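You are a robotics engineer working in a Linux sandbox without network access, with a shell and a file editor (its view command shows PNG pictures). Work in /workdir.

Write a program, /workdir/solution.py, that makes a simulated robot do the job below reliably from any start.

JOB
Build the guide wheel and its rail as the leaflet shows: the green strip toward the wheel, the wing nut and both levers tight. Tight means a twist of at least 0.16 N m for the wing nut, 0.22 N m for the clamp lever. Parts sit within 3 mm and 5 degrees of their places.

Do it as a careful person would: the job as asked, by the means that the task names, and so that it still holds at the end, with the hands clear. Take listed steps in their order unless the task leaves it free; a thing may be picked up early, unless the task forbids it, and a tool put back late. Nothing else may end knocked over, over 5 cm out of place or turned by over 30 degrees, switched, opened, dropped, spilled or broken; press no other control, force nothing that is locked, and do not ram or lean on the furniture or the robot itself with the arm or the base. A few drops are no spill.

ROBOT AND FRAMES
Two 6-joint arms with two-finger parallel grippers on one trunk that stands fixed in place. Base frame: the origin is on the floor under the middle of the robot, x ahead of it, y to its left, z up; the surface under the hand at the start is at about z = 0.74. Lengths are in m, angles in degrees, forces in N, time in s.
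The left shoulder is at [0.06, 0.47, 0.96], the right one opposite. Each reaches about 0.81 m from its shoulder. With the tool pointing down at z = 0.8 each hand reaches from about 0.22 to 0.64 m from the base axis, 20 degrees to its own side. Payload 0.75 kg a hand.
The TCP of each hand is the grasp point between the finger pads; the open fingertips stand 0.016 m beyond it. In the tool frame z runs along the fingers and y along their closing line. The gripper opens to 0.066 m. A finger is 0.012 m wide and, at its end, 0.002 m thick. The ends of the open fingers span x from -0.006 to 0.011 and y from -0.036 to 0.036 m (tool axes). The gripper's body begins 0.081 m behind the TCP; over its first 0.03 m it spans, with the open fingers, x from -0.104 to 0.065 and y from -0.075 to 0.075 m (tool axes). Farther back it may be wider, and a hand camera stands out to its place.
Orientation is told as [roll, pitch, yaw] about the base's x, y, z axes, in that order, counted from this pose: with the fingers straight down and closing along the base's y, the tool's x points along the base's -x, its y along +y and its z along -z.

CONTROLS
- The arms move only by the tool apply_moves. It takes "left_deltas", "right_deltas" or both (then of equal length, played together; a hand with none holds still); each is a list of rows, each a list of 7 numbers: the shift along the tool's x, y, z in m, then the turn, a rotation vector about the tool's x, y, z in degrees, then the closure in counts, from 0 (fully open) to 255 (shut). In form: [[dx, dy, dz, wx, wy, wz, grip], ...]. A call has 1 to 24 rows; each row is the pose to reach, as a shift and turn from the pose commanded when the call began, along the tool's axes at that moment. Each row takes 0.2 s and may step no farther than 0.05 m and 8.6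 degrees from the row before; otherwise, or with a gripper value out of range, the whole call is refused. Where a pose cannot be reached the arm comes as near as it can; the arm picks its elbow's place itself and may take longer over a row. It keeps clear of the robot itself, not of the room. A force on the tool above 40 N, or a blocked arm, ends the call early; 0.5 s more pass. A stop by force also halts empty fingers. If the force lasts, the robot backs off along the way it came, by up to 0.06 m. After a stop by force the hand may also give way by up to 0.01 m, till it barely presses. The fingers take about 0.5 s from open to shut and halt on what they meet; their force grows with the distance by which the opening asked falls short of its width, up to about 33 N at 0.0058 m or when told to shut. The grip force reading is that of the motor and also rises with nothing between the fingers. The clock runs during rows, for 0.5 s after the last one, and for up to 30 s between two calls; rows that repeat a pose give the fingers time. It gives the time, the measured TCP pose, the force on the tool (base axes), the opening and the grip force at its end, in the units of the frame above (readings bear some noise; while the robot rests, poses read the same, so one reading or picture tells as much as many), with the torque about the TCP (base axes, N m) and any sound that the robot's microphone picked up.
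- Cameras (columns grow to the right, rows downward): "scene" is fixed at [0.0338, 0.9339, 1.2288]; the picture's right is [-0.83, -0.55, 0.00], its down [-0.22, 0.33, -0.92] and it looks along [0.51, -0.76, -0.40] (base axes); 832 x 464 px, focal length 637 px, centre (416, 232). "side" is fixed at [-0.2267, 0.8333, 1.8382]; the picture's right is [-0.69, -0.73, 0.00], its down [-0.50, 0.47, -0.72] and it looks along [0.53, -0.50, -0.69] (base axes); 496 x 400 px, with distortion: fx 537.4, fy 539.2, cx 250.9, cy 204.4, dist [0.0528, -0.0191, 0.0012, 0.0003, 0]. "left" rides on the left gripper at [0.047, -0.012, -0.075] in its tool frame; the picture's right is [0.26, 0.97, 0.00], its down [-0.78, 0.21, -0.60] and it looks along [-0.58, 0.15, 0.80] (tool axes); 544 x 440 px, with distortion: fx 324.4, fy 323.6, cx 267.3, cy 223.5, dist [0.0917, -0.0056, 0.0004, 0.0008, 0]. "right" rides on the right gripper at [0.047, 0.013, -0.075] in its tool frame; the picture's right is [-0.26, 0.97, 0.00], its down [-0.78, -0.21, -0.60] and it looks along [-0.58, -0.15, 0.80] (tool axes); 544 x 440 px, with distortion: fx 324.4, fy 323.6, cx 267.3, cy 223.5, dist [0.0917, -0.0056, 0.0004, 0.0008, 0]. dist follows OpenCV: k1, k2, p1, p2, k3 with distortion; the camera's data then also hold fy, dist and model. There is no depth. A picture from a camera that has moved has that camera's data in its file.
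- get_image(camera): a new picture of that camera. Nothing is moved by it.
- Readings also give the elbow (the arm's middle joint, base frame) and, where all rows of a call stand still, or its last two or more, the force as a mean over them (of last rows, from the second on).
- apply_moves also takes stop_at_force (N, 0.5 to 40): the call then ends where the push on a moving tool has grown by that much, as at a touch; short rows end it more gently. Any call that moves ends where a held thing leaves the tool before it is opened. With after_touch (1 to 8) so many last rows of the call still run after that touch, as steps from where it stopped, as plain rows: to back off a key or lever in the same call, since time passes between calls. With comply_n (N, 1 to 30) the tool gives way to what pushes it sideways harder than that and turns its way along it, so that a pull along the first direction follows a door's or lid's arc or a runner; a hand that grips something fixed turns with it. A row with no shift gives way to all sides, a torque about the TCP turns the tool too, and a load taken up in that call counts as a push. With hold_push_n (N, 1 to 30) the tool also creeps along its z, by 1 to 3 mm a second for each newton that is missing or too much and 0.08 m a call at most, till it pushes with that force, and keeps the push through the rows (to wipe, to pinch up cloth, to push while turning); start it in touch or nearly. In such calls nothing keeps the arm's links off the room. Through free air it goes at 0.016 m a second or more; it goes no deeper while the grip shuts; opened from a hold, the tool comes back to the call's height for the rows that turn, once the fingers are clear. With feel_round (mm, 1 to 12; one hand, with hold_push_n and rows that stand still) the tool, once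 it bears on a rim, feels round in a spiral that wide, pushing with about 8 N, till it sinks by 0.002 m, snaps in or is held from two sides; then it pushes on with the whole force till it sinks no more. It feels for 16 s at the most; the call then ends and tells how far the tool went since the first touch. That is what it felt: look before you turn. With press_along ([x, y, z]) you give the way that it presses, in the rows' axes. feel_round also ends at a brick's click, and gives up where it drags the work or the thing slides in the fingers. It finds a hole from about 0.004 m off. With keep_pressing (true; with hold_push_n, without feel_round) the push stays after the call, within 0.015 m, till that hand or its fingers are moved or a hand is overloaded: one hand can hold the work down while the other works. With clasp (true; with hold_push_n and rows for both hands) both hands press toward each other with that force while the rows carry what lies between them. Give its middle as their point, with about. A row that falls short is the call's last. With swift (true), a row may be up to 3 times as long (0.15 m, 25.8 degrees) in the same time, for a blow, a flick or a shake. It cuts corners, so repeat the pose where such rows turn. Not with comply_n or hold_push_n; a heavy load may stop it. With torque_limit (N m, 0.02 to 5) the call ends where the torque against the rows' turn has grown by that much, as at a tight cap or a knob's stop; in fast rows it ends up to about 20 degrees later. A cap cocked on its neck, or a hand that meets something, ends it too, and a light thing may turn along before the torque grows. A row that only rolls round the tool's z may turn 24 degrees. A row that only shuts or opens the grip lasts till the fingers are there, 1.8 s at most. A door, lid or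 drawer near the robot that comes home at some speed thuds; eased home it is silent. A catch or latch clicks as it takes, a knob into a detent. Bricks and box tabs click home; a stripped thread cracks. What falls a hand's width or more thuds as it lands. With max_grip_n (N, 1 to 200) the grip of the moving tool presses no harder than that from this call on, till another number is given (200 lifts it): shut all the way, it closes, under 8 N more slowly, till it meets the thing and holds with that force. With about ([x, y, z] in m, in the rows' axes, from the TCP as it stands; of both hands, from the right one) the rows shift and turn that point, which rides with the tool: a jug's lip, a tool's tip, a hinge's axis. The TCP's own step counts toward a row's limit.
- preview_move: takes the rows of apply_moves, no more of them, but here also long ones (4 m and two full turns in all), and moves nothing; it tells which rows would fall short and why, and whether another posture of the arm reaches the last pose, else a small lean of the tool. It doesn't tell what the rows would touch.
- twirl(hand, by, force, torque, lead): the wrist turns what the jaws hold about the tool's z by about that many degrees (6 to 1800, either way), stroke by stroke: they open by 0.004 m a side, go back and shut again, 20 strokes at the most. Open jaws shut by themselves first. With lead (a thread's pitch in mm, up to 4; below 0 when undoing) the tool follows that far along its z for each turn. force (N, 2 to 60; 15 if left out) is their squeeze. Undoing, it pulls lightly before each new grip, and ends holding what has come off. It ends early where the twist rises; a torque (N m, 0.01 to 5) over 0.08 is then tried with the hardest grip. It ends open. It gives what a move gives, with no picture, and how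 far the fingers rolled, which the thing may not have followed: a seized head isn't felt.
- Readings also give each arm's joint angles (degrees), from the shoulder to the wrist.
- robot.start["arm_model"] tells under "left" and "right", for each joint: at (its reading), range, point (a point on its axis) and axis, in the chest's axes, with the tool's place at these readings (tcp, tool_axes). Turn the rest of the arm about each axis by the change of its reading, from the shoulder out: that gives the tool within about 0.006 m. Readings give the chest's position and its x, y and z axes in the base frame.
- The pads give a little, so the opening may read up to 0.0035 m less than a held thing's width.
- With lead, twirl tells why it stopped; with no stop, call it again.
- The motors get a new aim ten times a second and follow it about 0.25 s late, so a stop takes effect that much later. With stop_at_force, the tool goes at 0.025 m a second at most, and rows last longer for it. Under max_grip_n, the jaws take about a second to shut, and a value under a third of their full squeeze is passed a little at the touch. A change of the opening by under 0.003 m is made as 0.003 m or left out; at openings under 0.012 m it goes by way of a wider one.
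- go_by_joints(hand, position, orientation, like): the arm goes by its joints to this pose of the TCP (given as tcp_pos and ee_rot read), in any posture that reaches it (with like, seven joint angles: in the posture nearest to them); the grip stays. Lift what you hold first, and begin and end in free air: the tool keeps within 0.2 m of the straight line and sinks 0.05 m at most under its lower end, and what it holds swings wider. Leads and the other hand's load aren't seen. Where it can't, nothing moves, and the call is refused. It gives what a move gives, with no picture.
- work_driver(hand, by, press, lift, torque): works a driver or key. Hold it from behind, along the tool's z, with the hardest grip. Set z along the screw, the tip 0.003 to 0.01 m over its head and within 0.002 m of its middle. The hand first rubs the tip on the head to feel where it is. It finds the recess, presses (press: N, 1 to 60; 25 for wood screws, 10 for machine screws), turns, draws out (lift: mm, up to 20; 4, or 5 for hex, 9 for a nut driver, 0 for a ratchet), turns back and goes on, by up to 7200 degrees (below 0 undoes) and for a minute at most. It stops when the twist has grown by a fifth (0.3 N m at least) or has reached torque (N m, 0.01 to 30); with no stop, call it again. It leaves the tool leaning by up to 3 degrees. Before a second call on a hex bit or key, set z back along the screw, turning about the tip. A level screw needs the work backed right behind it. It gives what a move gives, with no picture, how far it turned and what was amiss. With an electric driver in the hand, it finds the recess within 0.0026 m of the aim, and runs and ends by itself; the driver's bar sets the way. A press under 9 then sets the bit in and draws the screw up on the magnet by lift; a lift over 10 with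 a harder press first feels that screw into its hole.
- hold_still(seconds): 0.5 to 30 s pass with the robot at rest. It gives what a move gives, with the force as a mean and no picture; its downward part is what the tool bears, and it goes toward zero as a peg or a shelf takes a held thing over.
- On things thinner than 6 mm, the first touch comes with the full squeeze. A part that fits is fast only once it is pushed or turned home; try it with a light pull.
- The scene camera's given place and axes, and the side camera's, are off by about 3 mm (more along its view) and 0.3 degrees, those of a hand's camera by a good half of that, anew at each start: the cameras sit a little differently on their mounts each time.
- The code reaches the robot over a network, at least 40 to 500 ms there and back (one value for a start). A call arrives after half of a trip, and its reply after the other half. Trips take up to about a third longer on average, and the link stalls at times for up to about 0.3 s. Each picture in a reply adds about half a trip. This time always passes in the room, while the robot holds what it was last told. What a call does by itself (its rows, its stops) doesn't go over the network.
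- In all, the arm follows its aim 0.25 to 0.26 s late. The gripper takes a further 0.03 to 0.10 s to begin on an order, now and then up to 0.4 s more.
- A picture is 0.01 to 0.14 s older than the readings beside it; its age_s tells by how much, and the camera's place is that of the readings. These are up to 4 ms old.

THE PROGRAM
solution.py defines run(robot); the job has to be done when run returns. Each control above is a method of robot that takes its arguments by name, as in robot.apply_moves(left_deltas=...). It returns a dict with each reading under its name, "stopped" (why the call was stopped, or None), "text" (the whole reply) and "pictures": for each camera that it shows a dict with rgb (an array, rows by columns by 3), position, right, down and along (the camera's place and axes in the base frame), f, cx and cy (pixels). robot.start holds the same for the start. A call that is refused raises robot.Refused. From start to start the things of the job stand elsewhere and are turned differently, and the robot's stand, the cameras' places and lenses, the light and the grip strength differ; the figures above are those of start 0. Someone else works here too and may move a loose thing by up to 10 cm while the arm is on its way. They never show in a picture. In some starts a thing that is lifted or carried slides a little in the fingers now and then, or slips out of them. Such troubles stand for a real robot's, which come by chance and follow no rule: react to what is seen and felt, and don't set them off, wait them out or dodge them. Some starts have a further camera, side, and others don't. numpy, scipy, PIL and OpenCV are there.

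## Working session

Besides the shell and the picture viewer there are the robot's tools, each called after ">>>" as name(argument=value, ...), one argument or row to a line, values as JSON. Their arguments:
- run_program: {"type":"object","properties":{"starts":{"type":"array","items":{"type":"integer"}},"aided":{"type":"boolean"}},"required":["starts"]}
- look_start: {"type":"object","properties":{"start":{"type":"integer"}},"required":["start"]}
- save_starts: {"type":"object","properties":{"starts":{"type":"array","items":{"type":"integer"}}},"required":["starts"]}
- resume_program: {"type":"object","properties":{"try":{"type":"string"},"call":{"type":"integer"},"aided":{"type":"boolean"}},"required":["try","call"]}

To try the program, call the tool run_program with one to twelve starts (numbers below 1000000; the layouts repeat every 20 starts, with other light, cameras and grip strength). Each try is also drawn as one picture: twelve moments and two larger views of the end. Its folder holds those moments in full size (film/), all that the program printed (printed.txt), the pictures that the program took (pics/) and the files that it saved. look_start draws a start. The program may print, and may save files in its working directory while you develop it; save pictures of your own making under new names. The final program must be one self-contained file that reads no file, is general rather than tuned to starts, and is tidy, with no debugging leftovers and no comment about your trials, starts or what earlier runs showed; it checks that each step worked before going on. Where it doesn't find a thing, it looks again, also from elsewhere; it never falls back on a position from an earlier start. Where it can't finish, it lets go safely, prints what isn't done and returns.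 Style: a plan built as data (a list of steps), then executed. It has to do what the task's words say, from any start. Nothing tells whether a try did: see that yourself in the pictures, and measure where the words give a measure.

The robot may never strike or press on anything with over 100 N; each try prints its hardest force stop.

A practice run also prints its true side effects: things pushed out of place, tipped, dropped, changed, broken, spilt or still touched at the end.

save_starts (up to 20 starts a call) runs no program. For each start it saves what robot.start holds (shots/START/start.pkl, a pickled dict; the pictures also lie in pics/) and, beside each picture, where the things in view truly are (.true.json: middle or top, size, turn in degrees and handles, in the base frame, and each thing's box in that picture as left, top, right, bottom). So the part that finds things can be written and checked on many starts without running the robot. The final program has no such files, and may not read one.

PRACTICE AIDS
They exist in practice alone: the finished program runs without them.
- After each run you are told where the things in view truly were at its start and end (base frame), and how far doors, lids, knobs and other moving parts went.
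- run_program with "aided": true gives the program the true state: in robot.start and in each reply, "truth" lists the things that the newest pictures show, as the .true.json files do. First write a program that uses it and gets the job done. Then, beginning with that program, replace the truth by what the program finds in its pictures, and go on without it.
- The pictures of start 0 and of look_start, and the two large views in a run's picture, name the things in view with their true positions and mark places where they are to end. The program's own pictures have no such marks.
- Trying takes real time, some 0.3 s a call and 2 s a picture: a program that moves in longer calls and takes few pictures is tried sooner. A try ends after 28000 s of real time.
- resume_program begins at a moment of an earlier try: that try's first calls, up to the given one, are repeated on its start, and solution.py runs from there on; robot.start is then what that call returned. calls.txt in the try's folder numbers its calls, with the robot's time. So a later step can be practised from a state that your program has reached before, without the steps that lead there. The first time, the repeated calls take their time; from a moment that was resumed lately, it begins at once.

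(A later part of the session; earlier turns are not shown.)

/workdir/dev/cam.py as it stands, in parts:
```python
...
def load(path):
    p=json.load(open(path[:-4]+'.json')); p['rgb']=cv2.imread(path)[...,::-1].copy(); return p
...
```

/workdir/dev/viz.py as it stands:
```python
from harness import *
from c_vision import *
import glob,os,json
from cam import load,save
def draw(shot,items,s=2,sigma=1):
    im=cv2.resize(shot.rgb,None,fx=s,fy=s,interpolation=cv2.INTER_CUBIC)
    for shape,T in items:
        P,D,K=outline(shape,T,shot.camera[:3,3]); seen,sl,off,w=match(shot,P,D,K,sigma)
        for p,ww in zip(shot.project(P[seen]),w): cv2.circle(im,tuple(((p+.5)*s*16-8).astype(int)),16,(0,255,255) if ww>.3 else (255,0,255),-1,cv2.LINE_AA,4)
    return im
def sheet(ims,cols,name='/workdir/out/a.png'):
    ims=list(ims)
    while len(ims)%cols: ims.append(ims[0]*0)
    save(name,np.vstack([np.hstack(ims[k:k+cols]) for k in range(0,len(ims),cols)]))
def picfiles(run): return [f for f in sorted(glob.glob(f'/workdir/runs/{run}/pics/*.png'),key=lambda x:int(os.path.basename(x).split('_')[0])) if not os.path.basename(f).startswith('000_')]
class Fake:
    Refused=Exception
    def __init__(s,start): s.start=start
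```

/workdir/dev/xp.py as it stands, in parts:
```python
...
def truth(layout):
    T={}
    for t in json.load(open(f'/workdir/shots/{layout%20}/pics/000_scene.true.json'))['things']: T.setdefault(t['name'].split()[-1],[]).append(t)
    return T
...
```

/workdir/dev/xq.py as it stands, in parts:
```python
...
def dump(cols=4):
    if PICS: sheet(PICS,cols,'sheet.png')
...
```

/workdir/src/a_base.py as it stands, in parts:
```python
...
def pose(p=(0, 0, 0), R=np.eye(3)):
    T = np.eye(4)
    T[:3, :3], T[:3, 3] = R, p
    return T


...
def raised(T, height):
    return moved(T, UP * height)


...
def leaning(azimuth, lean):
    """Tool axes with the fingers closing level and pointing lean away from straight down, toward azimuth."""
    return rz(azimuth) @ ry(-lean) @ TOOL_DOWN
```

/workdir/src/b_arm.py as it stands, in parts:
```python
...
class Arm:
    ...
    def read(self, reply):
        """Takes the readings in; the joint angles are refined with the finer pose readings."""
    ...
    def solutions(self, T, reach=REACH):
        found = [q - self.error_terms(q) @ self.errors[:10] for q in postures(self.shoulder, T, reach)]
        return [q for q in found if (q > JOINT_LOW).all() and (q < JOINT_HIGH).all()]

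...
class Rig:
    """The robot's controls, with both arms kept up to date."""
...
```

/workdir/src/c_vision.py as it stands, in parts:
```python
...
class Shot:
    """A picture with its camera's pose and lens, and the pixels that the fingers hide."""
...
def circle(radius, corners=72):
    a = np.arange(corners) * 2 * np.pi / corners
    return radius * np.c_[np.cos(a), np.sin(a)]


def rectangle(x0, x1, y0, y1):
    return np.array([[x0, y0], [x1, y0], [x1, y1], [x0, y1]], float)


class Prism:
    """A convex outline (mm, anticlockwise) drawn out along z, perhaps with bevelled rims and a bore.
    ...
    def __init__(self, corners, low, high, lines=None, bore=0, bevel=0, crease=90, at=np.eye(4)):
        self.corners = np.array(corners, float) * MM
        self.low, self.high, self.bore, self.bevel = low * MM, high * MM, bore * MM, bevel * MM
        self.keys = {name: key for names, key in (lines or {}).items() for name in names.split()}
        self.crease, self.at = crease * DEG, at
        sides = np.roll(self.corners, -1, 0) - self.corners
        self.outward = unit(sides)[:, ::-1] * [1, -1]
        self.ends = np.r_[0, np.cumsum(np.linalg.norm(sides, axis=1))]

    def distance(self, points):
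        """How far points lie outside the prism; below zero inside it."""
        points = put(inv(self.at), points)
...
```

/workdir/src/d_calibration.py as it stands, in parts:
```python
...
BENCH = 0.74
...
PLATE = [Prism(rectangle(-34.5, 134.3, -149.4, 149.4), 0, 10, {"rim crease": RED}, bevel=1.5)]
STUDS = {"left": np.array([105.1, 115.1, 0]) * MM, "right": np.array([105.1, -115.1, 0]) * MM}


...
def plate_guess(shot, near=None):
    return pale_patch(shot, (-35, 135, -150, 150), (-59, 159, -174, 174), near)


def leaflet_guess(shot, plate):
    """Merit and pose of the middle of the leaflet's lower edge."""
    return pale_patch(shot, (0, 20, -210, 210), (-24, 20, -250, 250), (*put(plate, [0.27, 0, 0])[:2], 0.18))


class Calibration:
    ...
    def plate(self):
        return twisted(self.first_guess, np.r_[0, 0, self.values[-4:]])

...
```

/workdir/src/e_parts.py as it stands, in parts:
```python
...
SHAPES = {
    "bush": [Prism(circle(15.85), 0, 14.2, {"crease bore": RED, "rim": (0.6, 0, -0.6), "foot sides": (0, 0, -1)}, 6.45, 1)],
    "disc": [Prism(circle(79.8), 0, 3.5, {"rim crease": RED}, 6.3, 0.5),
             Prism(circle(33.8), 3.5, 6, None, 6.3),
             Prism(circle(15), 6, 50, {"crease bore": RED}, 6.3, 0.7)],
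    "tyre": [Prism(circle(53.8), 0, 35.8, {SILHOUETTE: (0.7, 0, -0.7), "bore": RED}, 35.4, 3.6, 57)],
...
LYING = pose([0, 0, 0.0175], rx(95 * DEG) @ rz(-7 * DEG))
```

View /workdir/out/a.png

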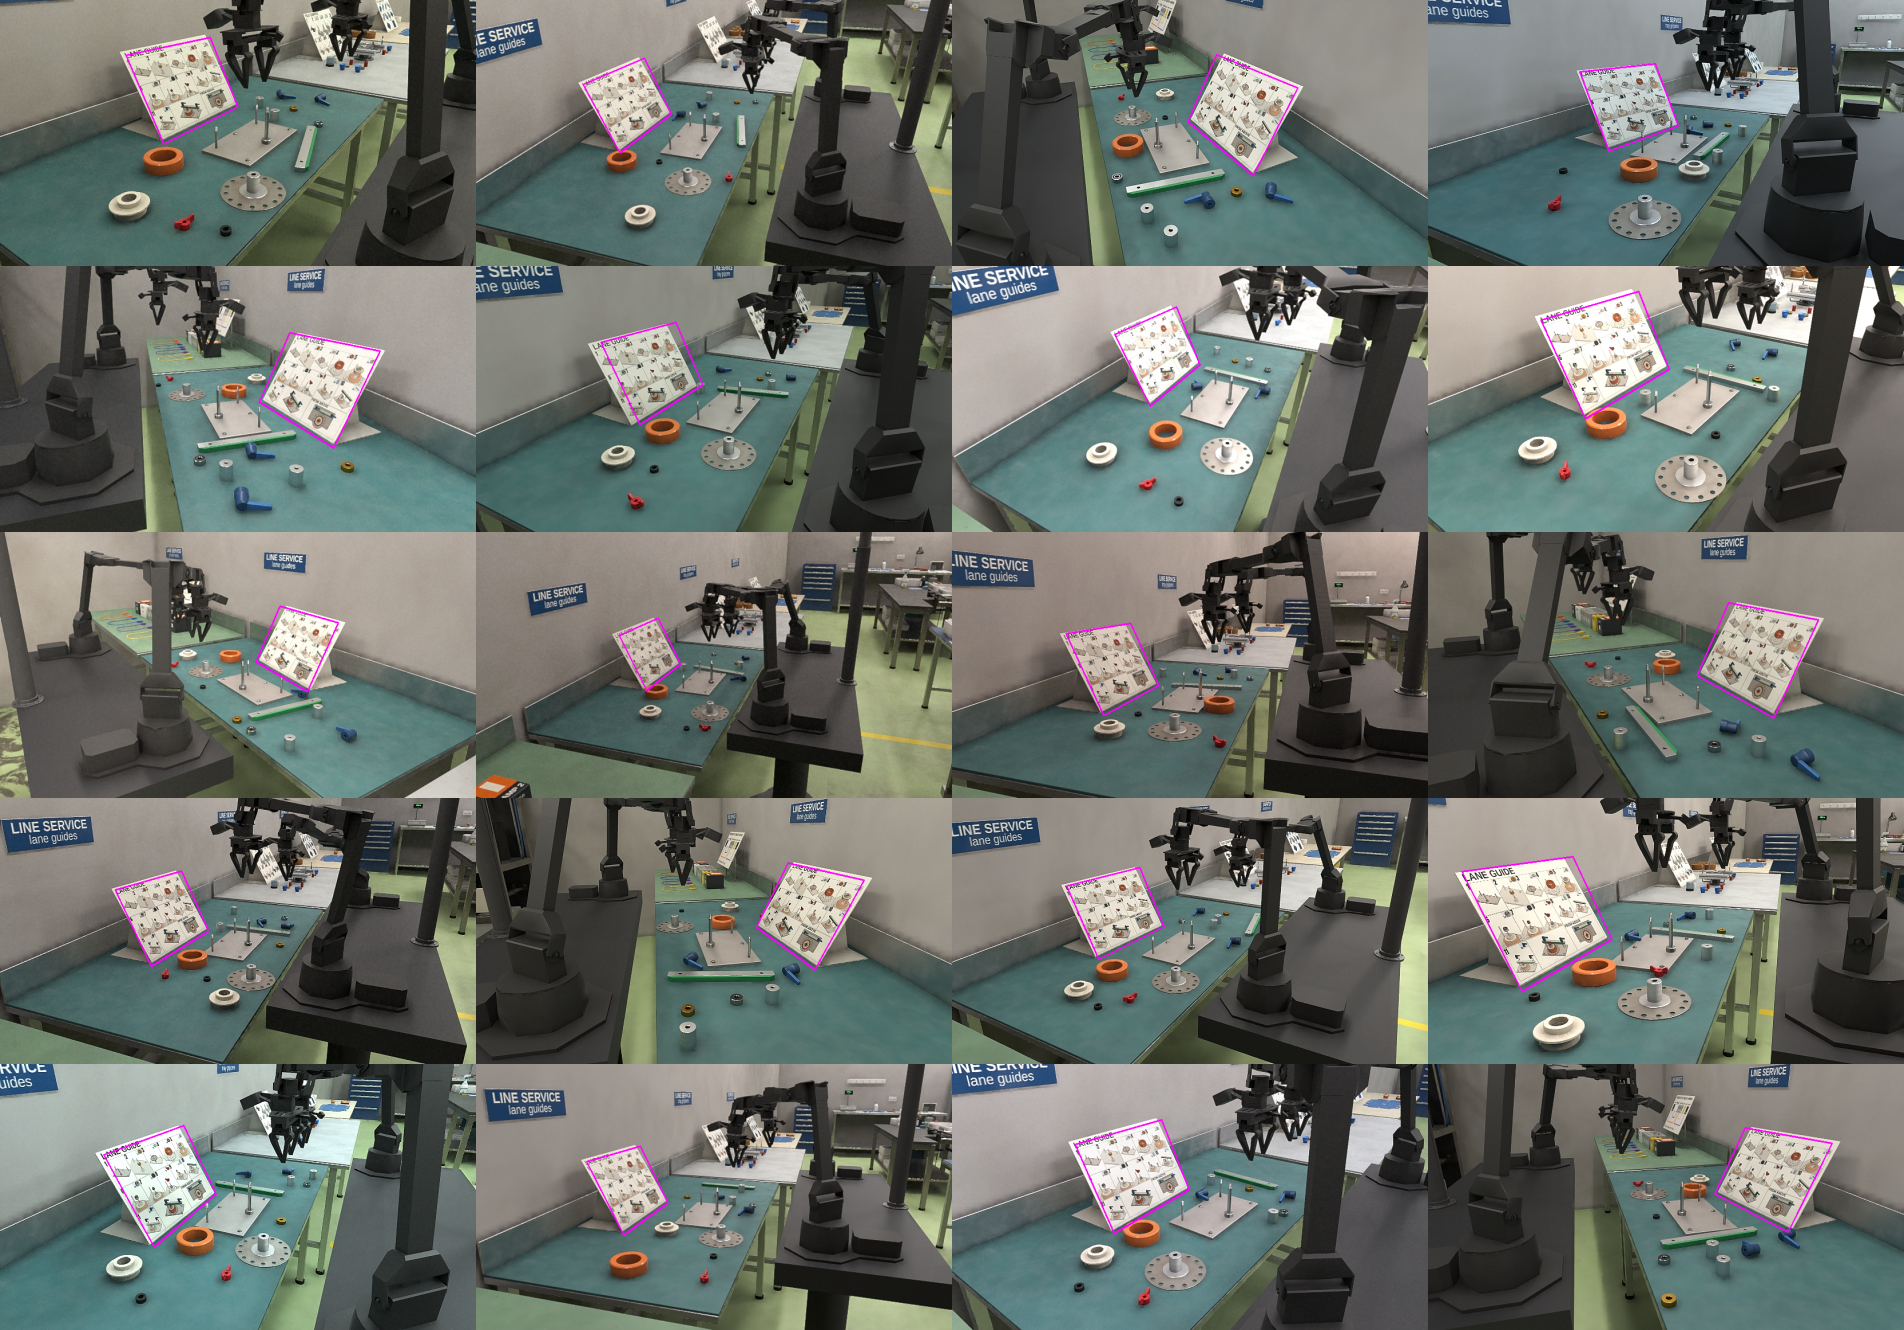

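```bash
cd /workdir; cat > src/f_room.py <<'E'
from e_parts import *  # DEV


# ---------------------------------------------------------------- room for the hand

def block(x0, x1, y0, y1, z0, z1, spacing=16):
    """Points on the faces of a box that is given in mm."""
    axes = [np.linspace(a, b, int((b - a) / spacing) + 2) for a, b in ((x0, x1), (y0, y1), (z0, z1))]
    grid = np.stack(np.meshgrid(*axes), -1).reshape(-1, 3)
    return grid[((grid == grid.min(0)) | (grid == grid.max(0))).any(1)] * MM


def finger_skin():
    """Points on one finger in tool axes, y counted from its inner face."""
    depth = np.r_[0, 3, 6:50:5, 56:96:10]
    x0, x1 = np.maximum(-1 - 0.36 * depth, -28), np.minimum(8.8 + 0.22 * depth, 25)
    thickness = np.minimum(1.8 + 0.46 * depth, 42)
    return np.vstack([np.c_[x0 + (x1 - x0) * across, thickness * out, 15.9 - depth]
                      for across in (0, 0.25, 0.5, 0.75, 1) for out in (0, 1)]) * MM


FINGER_SKIN = finger_skin()
BODY = np.vstack([block(-26, 26, -72, 72, -100, -78), block(-28, 28, -38, 38, -230, -100),
                  block(-112, -28, -24, 24, -140, -92), block(26, 52, -24, 24, -100, -88)])
CAMERA_BOX = block(-10, 10, -10, 10, -20, 0, 10)
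BODY_MARGIN = 4 * MM

POSTS = {"axle": np.array([0, 0, 128]) * MM, "left": np.array([105.1, 115.1, 81]) * MM,
         "right": np.array([105.1, -115.1, 81]) * MM}
FIXTURES = [*PLATE, Prism(circle(15, 12), 10, 24), Prism(circle(6, 12), 24, 109), Prism(circle(4.1, 12), 109, 128),
            *[Prism(circle(4.1, 12), 10, 81, at=pose(POSTS[side] * [1, 1, 0])) for side in HANDS]]
LEAFLET = [Prism([[-12, 0], [200, 0], [150, 280], [115, 280]], -240, 240, at=pose(R=rx(np.pi / 2)))]
STAND = [Prism(rectangle(-300, 205, -700, 700), 0, 835)]
BENCH_TOP = np.array([[-0.19, -0.68], [0.5, 0.68]])


class Thing:
    """A part, where it was last seen, and whether it has been fitted."""

    def __init__(self, kind, T):
        self.kind, self.pose, self.fitted = kind, T, False
        self.shape = SHAPES[kind]
        self.skin = np.vstack([prism.skin(6 * MM) for prism in self.shape])

    @property
    def middle(self):
        return put(self.pose, (self.skin.min(0) + self.skin.max(0)) / 2)


def hand_skin(arm, opening):
    """Points on a hand in tool axes, and the room that each should be given."""
    finger = FINGER_SKIN + [0, opening / 2, 0]
    points = np.vstack([finger, finger * [1, -1, 1], BODY, put(arm.mount, CAMERA_BOX)])
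    return points, BODY_MARGIN * (np.arange(len(points)) >= 2 * len(finger))


def gap(points, solids, margins=0.0, enough=0.03):
    """The least distance of points from solids, as far as it is under enough."""
    margins = np.broadcast_to(margins, len(points))
    least = enough
    for shape, T in solids:
        local = put(inv(T), points)
        for prism in shape:
            near = (np.abs(local - prism.centre) < prism.half + least + BODY_MARGIN).all(1)
            if near.any():
                least = min(least, (prism.distance(local[near]) - margins[near]).min())
    return least


class Room:
    """What stands on and round the bench."""

    def __init__(self, plate, leaflet):
        self.plate, self.leaflet, self.things = plate, leaflet, []

    def parts(self, *left_out):
        return [(thing.shape, thing.pose) for thing in self.things if thing not in left_out]

    def solids(self, *left_out):
        return [(FIXTURES, self.plate), (LEAFLET, self.leaflet), (STAND, np.eye(4)), *self.parts(*left_out)]

    def over(self, post, height):
        """The point on a post's axis at a height above the bench."""
        return put(self.plate, [*POSTS[post][:2], height])

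    def on_bench(self, points, inset=0.0):
        local = put(inv(self.plate), points)[..., :2]
        return ((local > BENCH_TOP[0] + inset) & (local < BENCH_TOP[1] - inset)).all()

    def clearance(self, skin, tool, solids):
        """A hand's distance from the solids, and from the bench."""
        points = put(tool, skin[0])
        return gap(points, solids, skin[1]), (points[:, 2] - skin[1]).min() - self.plate[2, 3]
E
python3 - <<'E'
s=open('/workdir/src/c_vision.py').read()
s=s.replace("""        self.ends = np.r_[0, np.cumsum(np.linalg.norm(sides, axis=1))]
""","""        self.ends = np.r_[0, np.cumsum(np.linalg.norm(sides, axis=1))]
        skin = self.skin(2 * MM)
        self.centre, self.half = (skin.max(0) + skin.min(0)) / 2, (skin.max(0) - skin.min(0)) / 2 + 2 * MM
""")
open('/workdir/src/c_vision.py','w').write(s)
s=open('/workdir/src/d_calibration.py').read()
s=s.replace('STUDS = {"left": np.array([105.1, 115.1, 0]) * MM, "right": np.array([105.1, -115.1, 0]) * MM}\n','')
open('/workdir/src/d_calibration.py','w').write(s)
E
cat > src/g_planner.py <<'E'
from f_room import *  # DEV
from collections import namedtuple  # DEV


# ---------------------------------------------------------------- choosing grasps

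PAD = np.array([3, 0, 6]) * MM
Grasp = namedtuple("Grasp", "hold width opening cost family")
Place = namedtuple("Place", "kind post seat catches")


def pinch(height, azimuth, lean, aside=0):
    """The tool's pose in a part's frame, with the middle of the pads at a height (mm) on its axis or beside it."""
    R = leaning(azimuth * DEG, lean * DEG)
    return pose(UP * height * MM + R @ ([0, aside * MM, 0] - PAD), R)


def grasps(width, heights, leans, best, azimuths=range(0, 360, 10), aside=(0,), play=26, frame=np.eye(4), toll=0):
    """A family of pinches; those that differ in azimuth alone share a name."""
    return [Grasp(frame @ pinch(height, azimuth, lean, offset), width * MM, min((width + play) * MM, JAW),
                  toll + ((lean - best) / 15) ** 2, (height, lean, offset))
            for height in heights for lean in leans for offset in aside for azimuth in azimuths]


LEANS = range(15, 56, 5)
ALONG_HANDLE = pose([0, 0, 21.5 * MM], rx(-np.pi / 2))
GRASPS = {
    "bush": grasps(31.7, [14], LEANS, 30),
    "disc": grasps(30, [38], LEANS, 25),
    "tyre": grasps(18.4, [28], LEANS, 30, aside=(-44.6, 44.6), play=18),
    "hub": grasps(51.8, [38], LEANS, 25),
    "bearing": grasps(31.4, [20], LEANS, 25),
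    "spacer": grasps(23.8, [13.5], LEANS, 25),
    "nut": grasps(24, [13.5], LEANS, 20, [*range(-20, 21, 10), *range(160, 201, 10)]),
    "sleeve": grasps(32.7, [30], LEANS, 25),
    "rail": grasps(35, [14], range(0, 51, 10), 10, (0, 180), frame=pose([0, 4.3 * MM, 0])),
    "lever": grasps(31.6, [10], range(45, 61, 5), 50, (-100, -90, -80), play=16)
    + grasps(30, [16], range(50, 131, 10), 85, (-100, -90, -80), toll=0.2)
    + grasps(30, [16], range(-130, -49, 10), -85, (80, 90, 100), toll=0.2)
    + grasps(43, [1], range(0, 51, 10), 10, (-10, 0, 10, 170, 180, 190), play=20, frame=ALONG_HANDLE, toll=0.5),
}
WEIGHTS = {"disc": 5.0, "tyre": 2.0, "hub": 1.0, "sleeve": 1.0, "rail": 3.3}


def backed(T, distance):
    return T @ pose([0, 0, -distance])


def approach(tool):
    """The poses by which the open hand comes to a grasp; it looks from the first."""
    return [backed(raised(tool, 12 * MM), 60 * MM), raised(tool, 12 * MM), tool]


def strain(q):
    """How awkward a posture is: stretched out, with a straight wrist, or twisted far."""
    return ((max(-62 * DEG - q[2], 0) / (6 * DEG)) ** 2 * 0.3 + (max(28 * DEG - abs(q[4]), 0) / (14 * DEG)) ** 2
            + 0.6 * (q[3] / (90 * DEG)) ** 2 + 0.3 * (q[5] / (120 * DEG)) ** 2
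            + (max(np.max(np.maximum(q - JOINT_HIGH, JOINT_LOW - q)) + 12 * DEG, 0) / (6 * DEG)) ** 2)


def cheapest(options, extra):
    """The least total cost and its option, of (cost, option) pairs whose dearer extra cost is worked out on demand."""
    best = (np.inf, None)
    for cost, option in sorted(options, key=lambda pair: pair[0]):
        if cost >= best[0]:
            break
        total = cost + extra(option)
        if total < best[0]:
            best = total, option
    return best


def follow(arm, poses, first=None):
    """Strain and first joint readings of the easiest way to pass through poses without a change of posture."""
    best = (np.inf, None)
    for start in arm.solutions(poses[0]) if first is None else [first]:
        q, worst = start, strain(start)
        for T in poses[1:]:
            q = next((other for other in arm.solutions(T) if np.abs(other - q).max() < 50 * DEG), None)
            if q is None:
                break
            worst = max(worst, strain(q))
        if q is not None and worst < best[0]:
            best = worst, start
    return best


Move = namedtuple("Move", "arm grasp goal joints")


class Planner:
    """Finds an arm, a grasp and, where need be, a stop on the bench that get a part to its place."""

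    def __init__(self, room, arms):
        self.room, self.arms = room, arms

    def crowding(self, arm, poses, opening, solids):
        """The cost of passing close to things with the hand."""
        skin, least = hand_skin(arm, opening), np.inf
        for tool in poses:
            room, height = self.room.clearance(skin, tool, solids)
            least = min(least, room, 3 * height + 4 * MM)
            if room < 1 * MM or height < 0.5 * MM:
                return np.inf
        return (max(9 * MM - least, 0) / (4 * MM)) ** 2

    def takings(self, arm, thing, T):
        """Rough costs of the grasps that an arm can reach on a part at pose T."""
        for grasp in GRASPS[thing.kind]:
            tool = T @ grasp.hold
            if tool[2, 2] < -0.45 and abs(tool[2, 1]) < 0.25:
                cost, q = follow(arm, approach(tool))
                if q is not None:
                    yield cost + grasp.cost + 10 * tool[2, 1] ** 2, grasp, q

    def taking_room(self, arm, thing, T, grasp):
        solids = self.room.solids(thing) + [(thing.shape, T)]
        return self.crowding(arm, approach(T @ grasp.hold)[::-1], grasp.opening, solids)

    def descent(self, place, goal, hold):
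        """Tool poses from above a post down to where the part is let go, and away from there."""
        tip = POSTS[place.post][2]
        last = raised(goal, place.catches[0] - 4 * MM - place.seat if place.kind in THREADED else 0) @ hold
        return [raised(goal, tip + 22 * MM - place.seat) @ hold, raised(goal, tip - place.seat) @ hold,
                *approach(last)[::-1]]

    def fitting(self, arm, thing, place, hold, width):
        """Cost, the part's seated pose and the first joint readings of the best way to fit a held part."""
        options = []
        for yaw in np.arange(0, 360, 10) * DEG:
            goal = pose(self.room.over(place.post, place.seat), rz(yaw))
            poses = self.descent(place, goal, hold)
            cost, q = follow(arm, poses)
            if q is not None:
                options.append((cost, (goal, q, poses)))
        solids = self.room.solids(thing)
        cost, best = cheapest(options, lambda option: self.crowding(arm, option[2][2:], width + RELEASE, solids))
        return (cost, *best[:2]) if best else (np.inf, None, None)

    def direct(self, thing, T, place, fittings):
        """The best single move from pose T to a place; fittings keeps what is known of the far end."""
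        def far_end(arm, grasp):
            key = arm.side, grasp.family if thing.kind not in THREADED else id(grasp)
            if key not in fittings:
                upright = abs(grasp.hold[2, 1]) < 0.1 and grasp.hold[2, 2] < -0.45
                fittings[key] = self.fitting(arm, thing, place, grasp.hold, grasp.width)[0] if upright else np.inf
            return fittings[key]

        options = [(cost + far_end(arm, grasp), Move(arm, grasp, None, q))
                   for arm in self.arms.values() for cost, grasp, q in self.takings(arm, thing, T)]
        return cheapest(options, lambda move: self.taking_room(move.arm, thing, T, move.grasp))

    def laying(self, arm, thing, goal, grasp):
        cost, q = follow(arm, approach(goal @ grasp.hold))
        return cost + self.taking_room(arm, thing, goal, grasp) if q is not None else np.inf

    def shifting(self, thing, goal, takings):
        """The best move that lays a part down at goal."""
        options = [(cost + follow(move.arm, approach(goal @ move.grasp.hold))[0], move._replace(goal=goal))
                   for cost, move in takings if (goal @ move.grasp.hold)[2, 2] < -0.45]
        return cheapest(options, lambda move: self.taking_room(move.arm, thing, goal, move.grasp))

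    def free_takings(self, thing):
        options = [(cost + self.taking_room(arm, thing, thing.pose, grasp), Move(arm, grasp, None, q))
                   for arm in self.arms.values() for cost, grasp, q in self.takings(arm, thing, thing.pose)]
        return [option for option in options if option[0] < np.inf]


THREADED = ("nut", "lever")
RELEASE = 14 * MM
E
cat > dev/pt.py <<'E'
from viz import *
from g_planner import *
from cam import start
from xp import truth
def world(i):
    st=start(i); rig=Rig(Fake(st)); sh=Shot(st['pictures']['scene']); ax=pickle.load(open('/workdir/dev/axles.pkl','rb'))[i]
    ax=np.round((ax-[.03,.04])/.05)*.05+[.03,.04]
    try: L=pickle.load(open(f'/tmp/leaf{i}.pkl','rb'))
    except OSError: L=leaflet_guess(sh,plate_guess(sh)[1])[1]; pickle.dump(L,open(f'/tmp/leaf{i}.pkl','wb'))
    room=Room(pose([*ax,BENCH]),L)
    for k,ts in truth(i).items():
        for t in ts:
            if k=='leaflet': continue
            T=pose([*t['centre'][:2],BENCH],rz(t['yaw']*DEG))
            if k=='lever': T=T@pose([-.023,.0215,0])@LYING
            room.things.append(Thing(k,T))
    return rig,room
M=MM
PLACES=[Place('bush','axle',24*M,[128*M]),Place('disc','axle',38*M,[]),Place('tyre','axle',41.3*M,[]),Place('hub','axle',57*M,[]),Place('bearing','axle',88*M,[]),Place('spacer','axle',104*M,[]),Place('nut','axle',117*M,[128*M]),
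 Place('sleeve','left',10*M,[]),Place('sleeve','right',10*M,[]),Place('lever','left',68*M,[81*M]),Place('lever','right',68*M,[81*M])]
if __name__=='__main__':
  for i in map(int,sys.argv[1:]):
    rig,room=world(i); pl=Planner(room,rig.arms); o=[]; t0=time.time()
    for p in PLACES:
        if p==PLACES[-2]:
            r=[t for t in room.things if t.kind=='rail'][0]; r.pose=room.plate@pose([.1051,0,.052],rz(90*DEG))
        res=[(pl.direct(t,t.pose,p,{}),t) for t in room.things if t.kind==p.kind and not t.fitted]
        (c,m),t=min(res,key=lambda r:r[0][0])
        o.append('%s %s'%(p.kind[:3],'%.1f%s%d'%(c,m.arm.side[0],m.grasp.family[1]) if m else '--(%d)'%len(pl.free_takings(t))))
        t.pose=pose(room.over(p.post,p.seat)); t.fitted=True
    print(i,room.plate[:2,3],*o,'%.0fs'%(time.time()-t0),sep=' | ')
E
cd dev; python3 pt.py 0 1 2 3 4 5 6 7 8 9 > /tmp/a.txt & python3 pt.py 10 11 12 13 14 15 16 17 18 19 > /tmp/b.txt; wait; cat /tmp/a.txt /tmp/b.txt
```

```text
0 | [0.53 0.04] | bus 1.9r40 | dis 0.3l20 | tyr --(78) | hub 2.9l20 | bea 3.8r35 | spa 2.0l20 | nut 0.3l20 | sle --(20) | sle 2.6r40 | lev --(62) | lev --(12) | 43s
1 | [ 0.53 -0.01] | bus 0.6r30 | dis 0.6l30 | tyr --(0) | hub 3.5l30 | bea 3.2r25 | spa 1.8l30 | nut 0.9l30 | sle --(192) | sle 0.8r35 | lev --(0) | lev 2.5r60 | 34s
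2 | [0.43 0.04] | bus 0.2r30 | dis 0.4l20 | tyr --(237) | hub 2.9l20 | bea 3.0r20 | spa 1.7l20 | nut 0.5l15 | sle --(226) | sle 0.5r25 | lev --(62) | lev 2.3r60 | 93s
3 | [ 0.48 -0.06] | bus 0.6r30 | dis 1.0l35 | tyr --(239) | hub 3.7l30 | bea 2.7r20 | spa 4.3l40 | nut 0.8l30 | sle 0.9l35 | sle 0.5r25 | lev 6.3r55 | lev --(45) | 54s
4 | [ 0.43 -0.11] | bus 0.3r30 | dis 1.2l35 | tyr --(154) | hub 4.3l40 | bea 3.2r20 | spa 3.0l35 | nut 1.6l35 | sle 1.3r35 | sle 0.5r20 | lev 2.1r60 | lev 1.6r60 | 52s
5 | [ 0.48 -0.01] | bus 0.4r30 | dis 0.3l20 | tyr --(123) | hub 2.9l20 | bea 2.9r20 | spa 1.7l20 | nut 0.1l20 | sle --(1) | sle 0.4r25 | lev --(3) | lev 4.4r60 | 41s
6 | [ 0.43 -0.01] | bus 0.5r30 | dis 0.4l20 | tyr --(241) | hub 2.9l20 | bea 3.1r20 | spa 2.0l20 | nut 0.2l15 | sle --(139) | sle 0.3r20 | lev 6.9r55 | lev --(0) | 64s
7 | [0.43 0.04] | bus 0.5r30 | dis 0.5l25 | tyr --(181) | hub 2.9l20 | bea 2.8r20 | spa 1.9l20 | nut 0.1l20 | sle 0.3l25 | sle --(24) | lev --(58) | lev --(50) | 65s
8 | [ 0.53 -0.11] | bus 0.6r30 | dis 7.9l55 | tyr --(39) | hub 8.6l55 | bea 3.2r20 | spa 1.6r25 | nut 5.8l50 | sle --(289) | sle 0.0r25 | lev --(0) | lev --(45) | 36s
9 | [ 0.43 -0.01] | bus 0.6r30 | dis 0.5l25 | tyr --(116) | hub 2.9l20 | bea 2.8r20 | spa 2.1l20 | nut 2.5l15 | sle --(46) | sle 0.4r25 | lev 6.9r55 | lev 3.9r60 | 50s
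10 | [ 0.48 -0.01] | bus 0.4r30 | dis 0.3l20 | tyr --(264) | hub 2.9l20 | bea 3.2r20 | spa 1.7l25 | nut 0.9l20 | sle --(283) | sle 5.4r45 | lev --(68) | lev 6.2r60 | 60s
11 | [ 0.43 -0.06] | bus 0.2l30 | dis 0.3l25 | tyr --(130) | hub 3.0l25 | bea 3.0r20 | spa 1.9l20 | nut 0.5l20 | sle --(246) | sle 0.5r25 | lev 3.7r60 | lev 4.7r60 | 60s
12 | [0.43 0.04] | bus 0.3r30 | dis 0.5l25 | tyr --(217) | hub 3.3l15 | bea 3.1r20 | spa 1.9l20 | nut 0.1l20 | sle --(27) | sle 0.0r25 | lev --(60) | lev 6.1r-60 | 71s
13 | [ 0.43 -0.01] | bus 0.6r30 | dis 0.4l20 | tyr --(241) | hub 2.9l20 | bea 3.0r20 | spa 2.1l20 | nut 5.4l40 | sle --(184) | sle 0.2r20 | lev 8.1r55 | lev 7.1r60 | 59s
14 | [0.48 0.09] | bus 2.5r40 | dis 0.4l20 | tyr --(200) | hub 2.9l20 | bea 5.0r40 | spa 1.8l20 | nut 0.3l15 | sle --(211) | sle 2.0r40 | lev --(70) | lev --(8) | 63s
15 | [0.48 0.04] | bus 0.6r35 | dis 0.4l20 | tyr --(168) | hub 3.0l20 | bea 2.8r25 | spa 1.6l25 | nut --(0) | sle 0.1l25 | sle 0.7r30 | lev --(0) | lev --(58) | 52s
16 | [ 0.48 -0.06] | bus 0.4r30 | dis 0.9l30 | tyr --(181) | hub 3.3l30 | bea 3.2r20 | spa 2.1l30 | nut 0.9l30 | sle --(250) | sle 0.4r20 | lev 9.3r60 | lev 9.4r-60 | 51s
17 | [0.48 0.04] | bus 2.8r40 | dis 0.3l20 | tyr --(211) | hub 2.9l20 | bea 3.1r25 | spa 2.1l20 | nut 0.4l15 | sle 8.7l50 | sle 0.6r30 | lev --(64) | lev 2.9r60 | 64s
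18 | [ 0.48 -0.01] | bus 0.3r30 | dis 0.3l20 | tyr --(149) | hub 2.9l20 | bea 2.9r20 | spa 1.7l20 | nut 0.4l20 | sle 0.0l25 | sle 1.3r35 | lev --(0) | lev 1.8r60 | 52s
19 | [ 0.53 -0.06] | bus 0.5r30 | dis 2.5l40 | tyr --(61) | hub 5.1l40 | bea 3.1r20 | spa 2.7r30 | nut 2.4l40 | sle --(233) | sle 0.4r25 | lev --(15) | lev --(0) | 33s
```

```bash
cd /workdir; python3 - <<'E'
import json
for L in range(20):
    th=json.load(open(f'shots/{L}/pics/000_scene.true.json'))['things']
    if L==15: print([t for t in th if 'nut' in t['name']])
    print(L,' '.join('%s:%.0f/%s'%(t['name'].split()[-1][:3],t['centre'][2]*1e3-740,t.get('tilt','')) for t in th))
E
python3 - <<'E'
import cv2
im=cv2.imread('/workdir/shots/15/pics/000_scene.png'); import json
t=[t for t in json.load(open('/workdir/shots/15/pics/000_scene.true.json'))['things'] if 'nut' in t['name']][0]; print(t)
b=t.get('box') or t.get('box_px'); cx,cy=(b[0]+b[2])//2,(b[1]+b[3])//2
cv2.imwrite('/workdir/out/a.png',cv2.resize(im[int(cy)-50:int(cy)+50,int(cx)-70:int(cx)+70],None,fx=6,fy=6,interpolation=cv2.INTER_CUBIC))
E
```

```text
0 bus:7/0 dis:25/0 tyr:18/0 hub:19/0 bea:8/0 spa:6/0 rai:8/0 sle:21/0 sle:21/0 nut:12/0 lev:12/95 lev:12/95
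1 bus:7/0 dis:25/0 tyr:18/0 hub:19/0 bea:8/0 spa:6/0 rai:8/0 sle:21/0 sle:21/0 nut:12/0 lev:12/95 lev:12/95
2 bus:7/0 dis:25/0 tyr:18/0 hub:19/0 bea:8/0 spa:6/0 rai:8/0 sle:21/0 sle:21/0 nut:12/0 lev:12/95 lev:12/95
3 bus:7/0 dis:25/0 tyr:18/0 hub:19/0 bea:8/0 spa:6/0 rai:8/0 sle:21/0 sle:21/0 nut:12/0 lev:12/95 lev:12/95
4 bus:7/0 dis:25/0 tyr:18/0 hub:19/0 bea:8/0 spa:6/0 rai:8/0 sle:21/0 sle:21/0 nut:12/0 lev:12/95 lev:12/95 lea:133/0
5 bus:7/0 dis:25/0 tyr:18/0 hub:19/0 bea:8/0 spa:6/0 rai:8/0 sle:21/0 sle:21/0 nut:12/0 lev:12/95 lev:12/95
6 bus:7/0 dis:25/0 tyr:18/0 hub:19/0 bea:8/0 spa:6/0 rai:8/0 sle:21/0 sle:21/0 nut:12/0 lev:12/95 lev:12/95
7 bus:7/0 dis:25/0 tyr:18/0 hub:19/0 bea:8/0 spa:6/0 rai:8/0 sle:21/0 sle:21/0 nut:12/0 lev:12/95 lev:12/95
8 bus:7/0 dis:25/0 tyr:18/0 hub:19/0 bea:8/0 spa:6/0 rai:8/0 sle:21/0 sle:21/0 nut:12/0 lev:12/95 lev:12/95
9 bus:7/0 dis:25/0 tyr:18/0 hub:19/0 bea:8/0 spa:6/0 rai:8/0 sle:21/0 sle:21/0 nut:12/0 lev:12/95 lev:12/95
10 bus:7/0 dis:25/0 tyr:18/0 hub:19/0 bea:8/0 spa:6/0 rai:8/0 sle:21/0 sle:21/0 nut:12/0 lev:12/95 lev:12/95
11 bus:7/0 dis:25/0 tyr:18/0 hub:19/0 bea:8/0 spa:6/0 rai:8/0 sle:21/0 sle:21/0 nut:12/0 lev:12/95 lev:12/95
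12 bus:7/0 dis:25/0 tyr:18/0 hub:19/0 bea:8/0 spa:6/0 rai:8/0 sle:21/0 sle:21/0 nut:12/0 lev:12/95 lev:12/95
13 bus:7/0 dis:25/0 tyr:18/0 hub:19/0 bea:8/0 spa:6/0 rai:8/0 sle:21/0 sle:21/0 nut:12/0 lev:12/95 lev:12/95
14 bus:7/0 dis:25/0 tyr:18/0 hub:19/0 bea:8/0 spa:6/0 rai:8/0 sle:21/0 sle:21/0 nut:12/0 lev:12/95 lev:12/95
[{'name': 'wing nut', 'centre': [0.462, 0.203, 0.752], 'size': [0.048, 0.024, 0.025], 'yaw': 179.0, 'tilt': 0, 'foot_top_z': [0.74, 0.765], 'box': [388, 292, 420, 313]}]
15 bus:7/0 dis:25/0 tyr:18/0 hub:19/0 bea:8/0 spa:6/0 rai:8/0 sle:21/0 sle:21/0 nut:12/0 lev:17/95 lev:12/95
16 bus:7/0 dis:25/0 tyr:18/0 hub:19/0 bea:8/0 spa:6/0 rai:8/0 sle:21/0 sle:21/0 nut:12/0 lev:12/95 lev:12/95
17 bus:7/0 dis:25/0 tyr:18/0 hub:19/0 bea:8/0 spa:6/0 rai:8/0 sle:21/0 sle:21/0 nut:12/0 lev:12/95 lev:12/95
18 bus:7/0 dis:25/0 tyr:18/0 hub:19/0 bea:8/0 spa:6/0 rai:8/0 sle:21/0 sle:21/0 nut:12/0 lev:17/95 lev:12/95
19 bus:7/0 dis:25/0 tyr:18/0 hub:19/0 bea:8/0 spa:6/0 rai:8/0 sle:21/0 sle:21/0 nut:12/0 lev:12/95 lev:12/95
{'name': 'wing nut', 'centre': [0.462, 0.203, 0.752], 'size': [0.048, 0.024, 0.025], 'yaw': 179.0, 'tilt': 0, 'foot_top_z': [0.74, 0.765], 'box': [388, 292, 420, 313]}
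```

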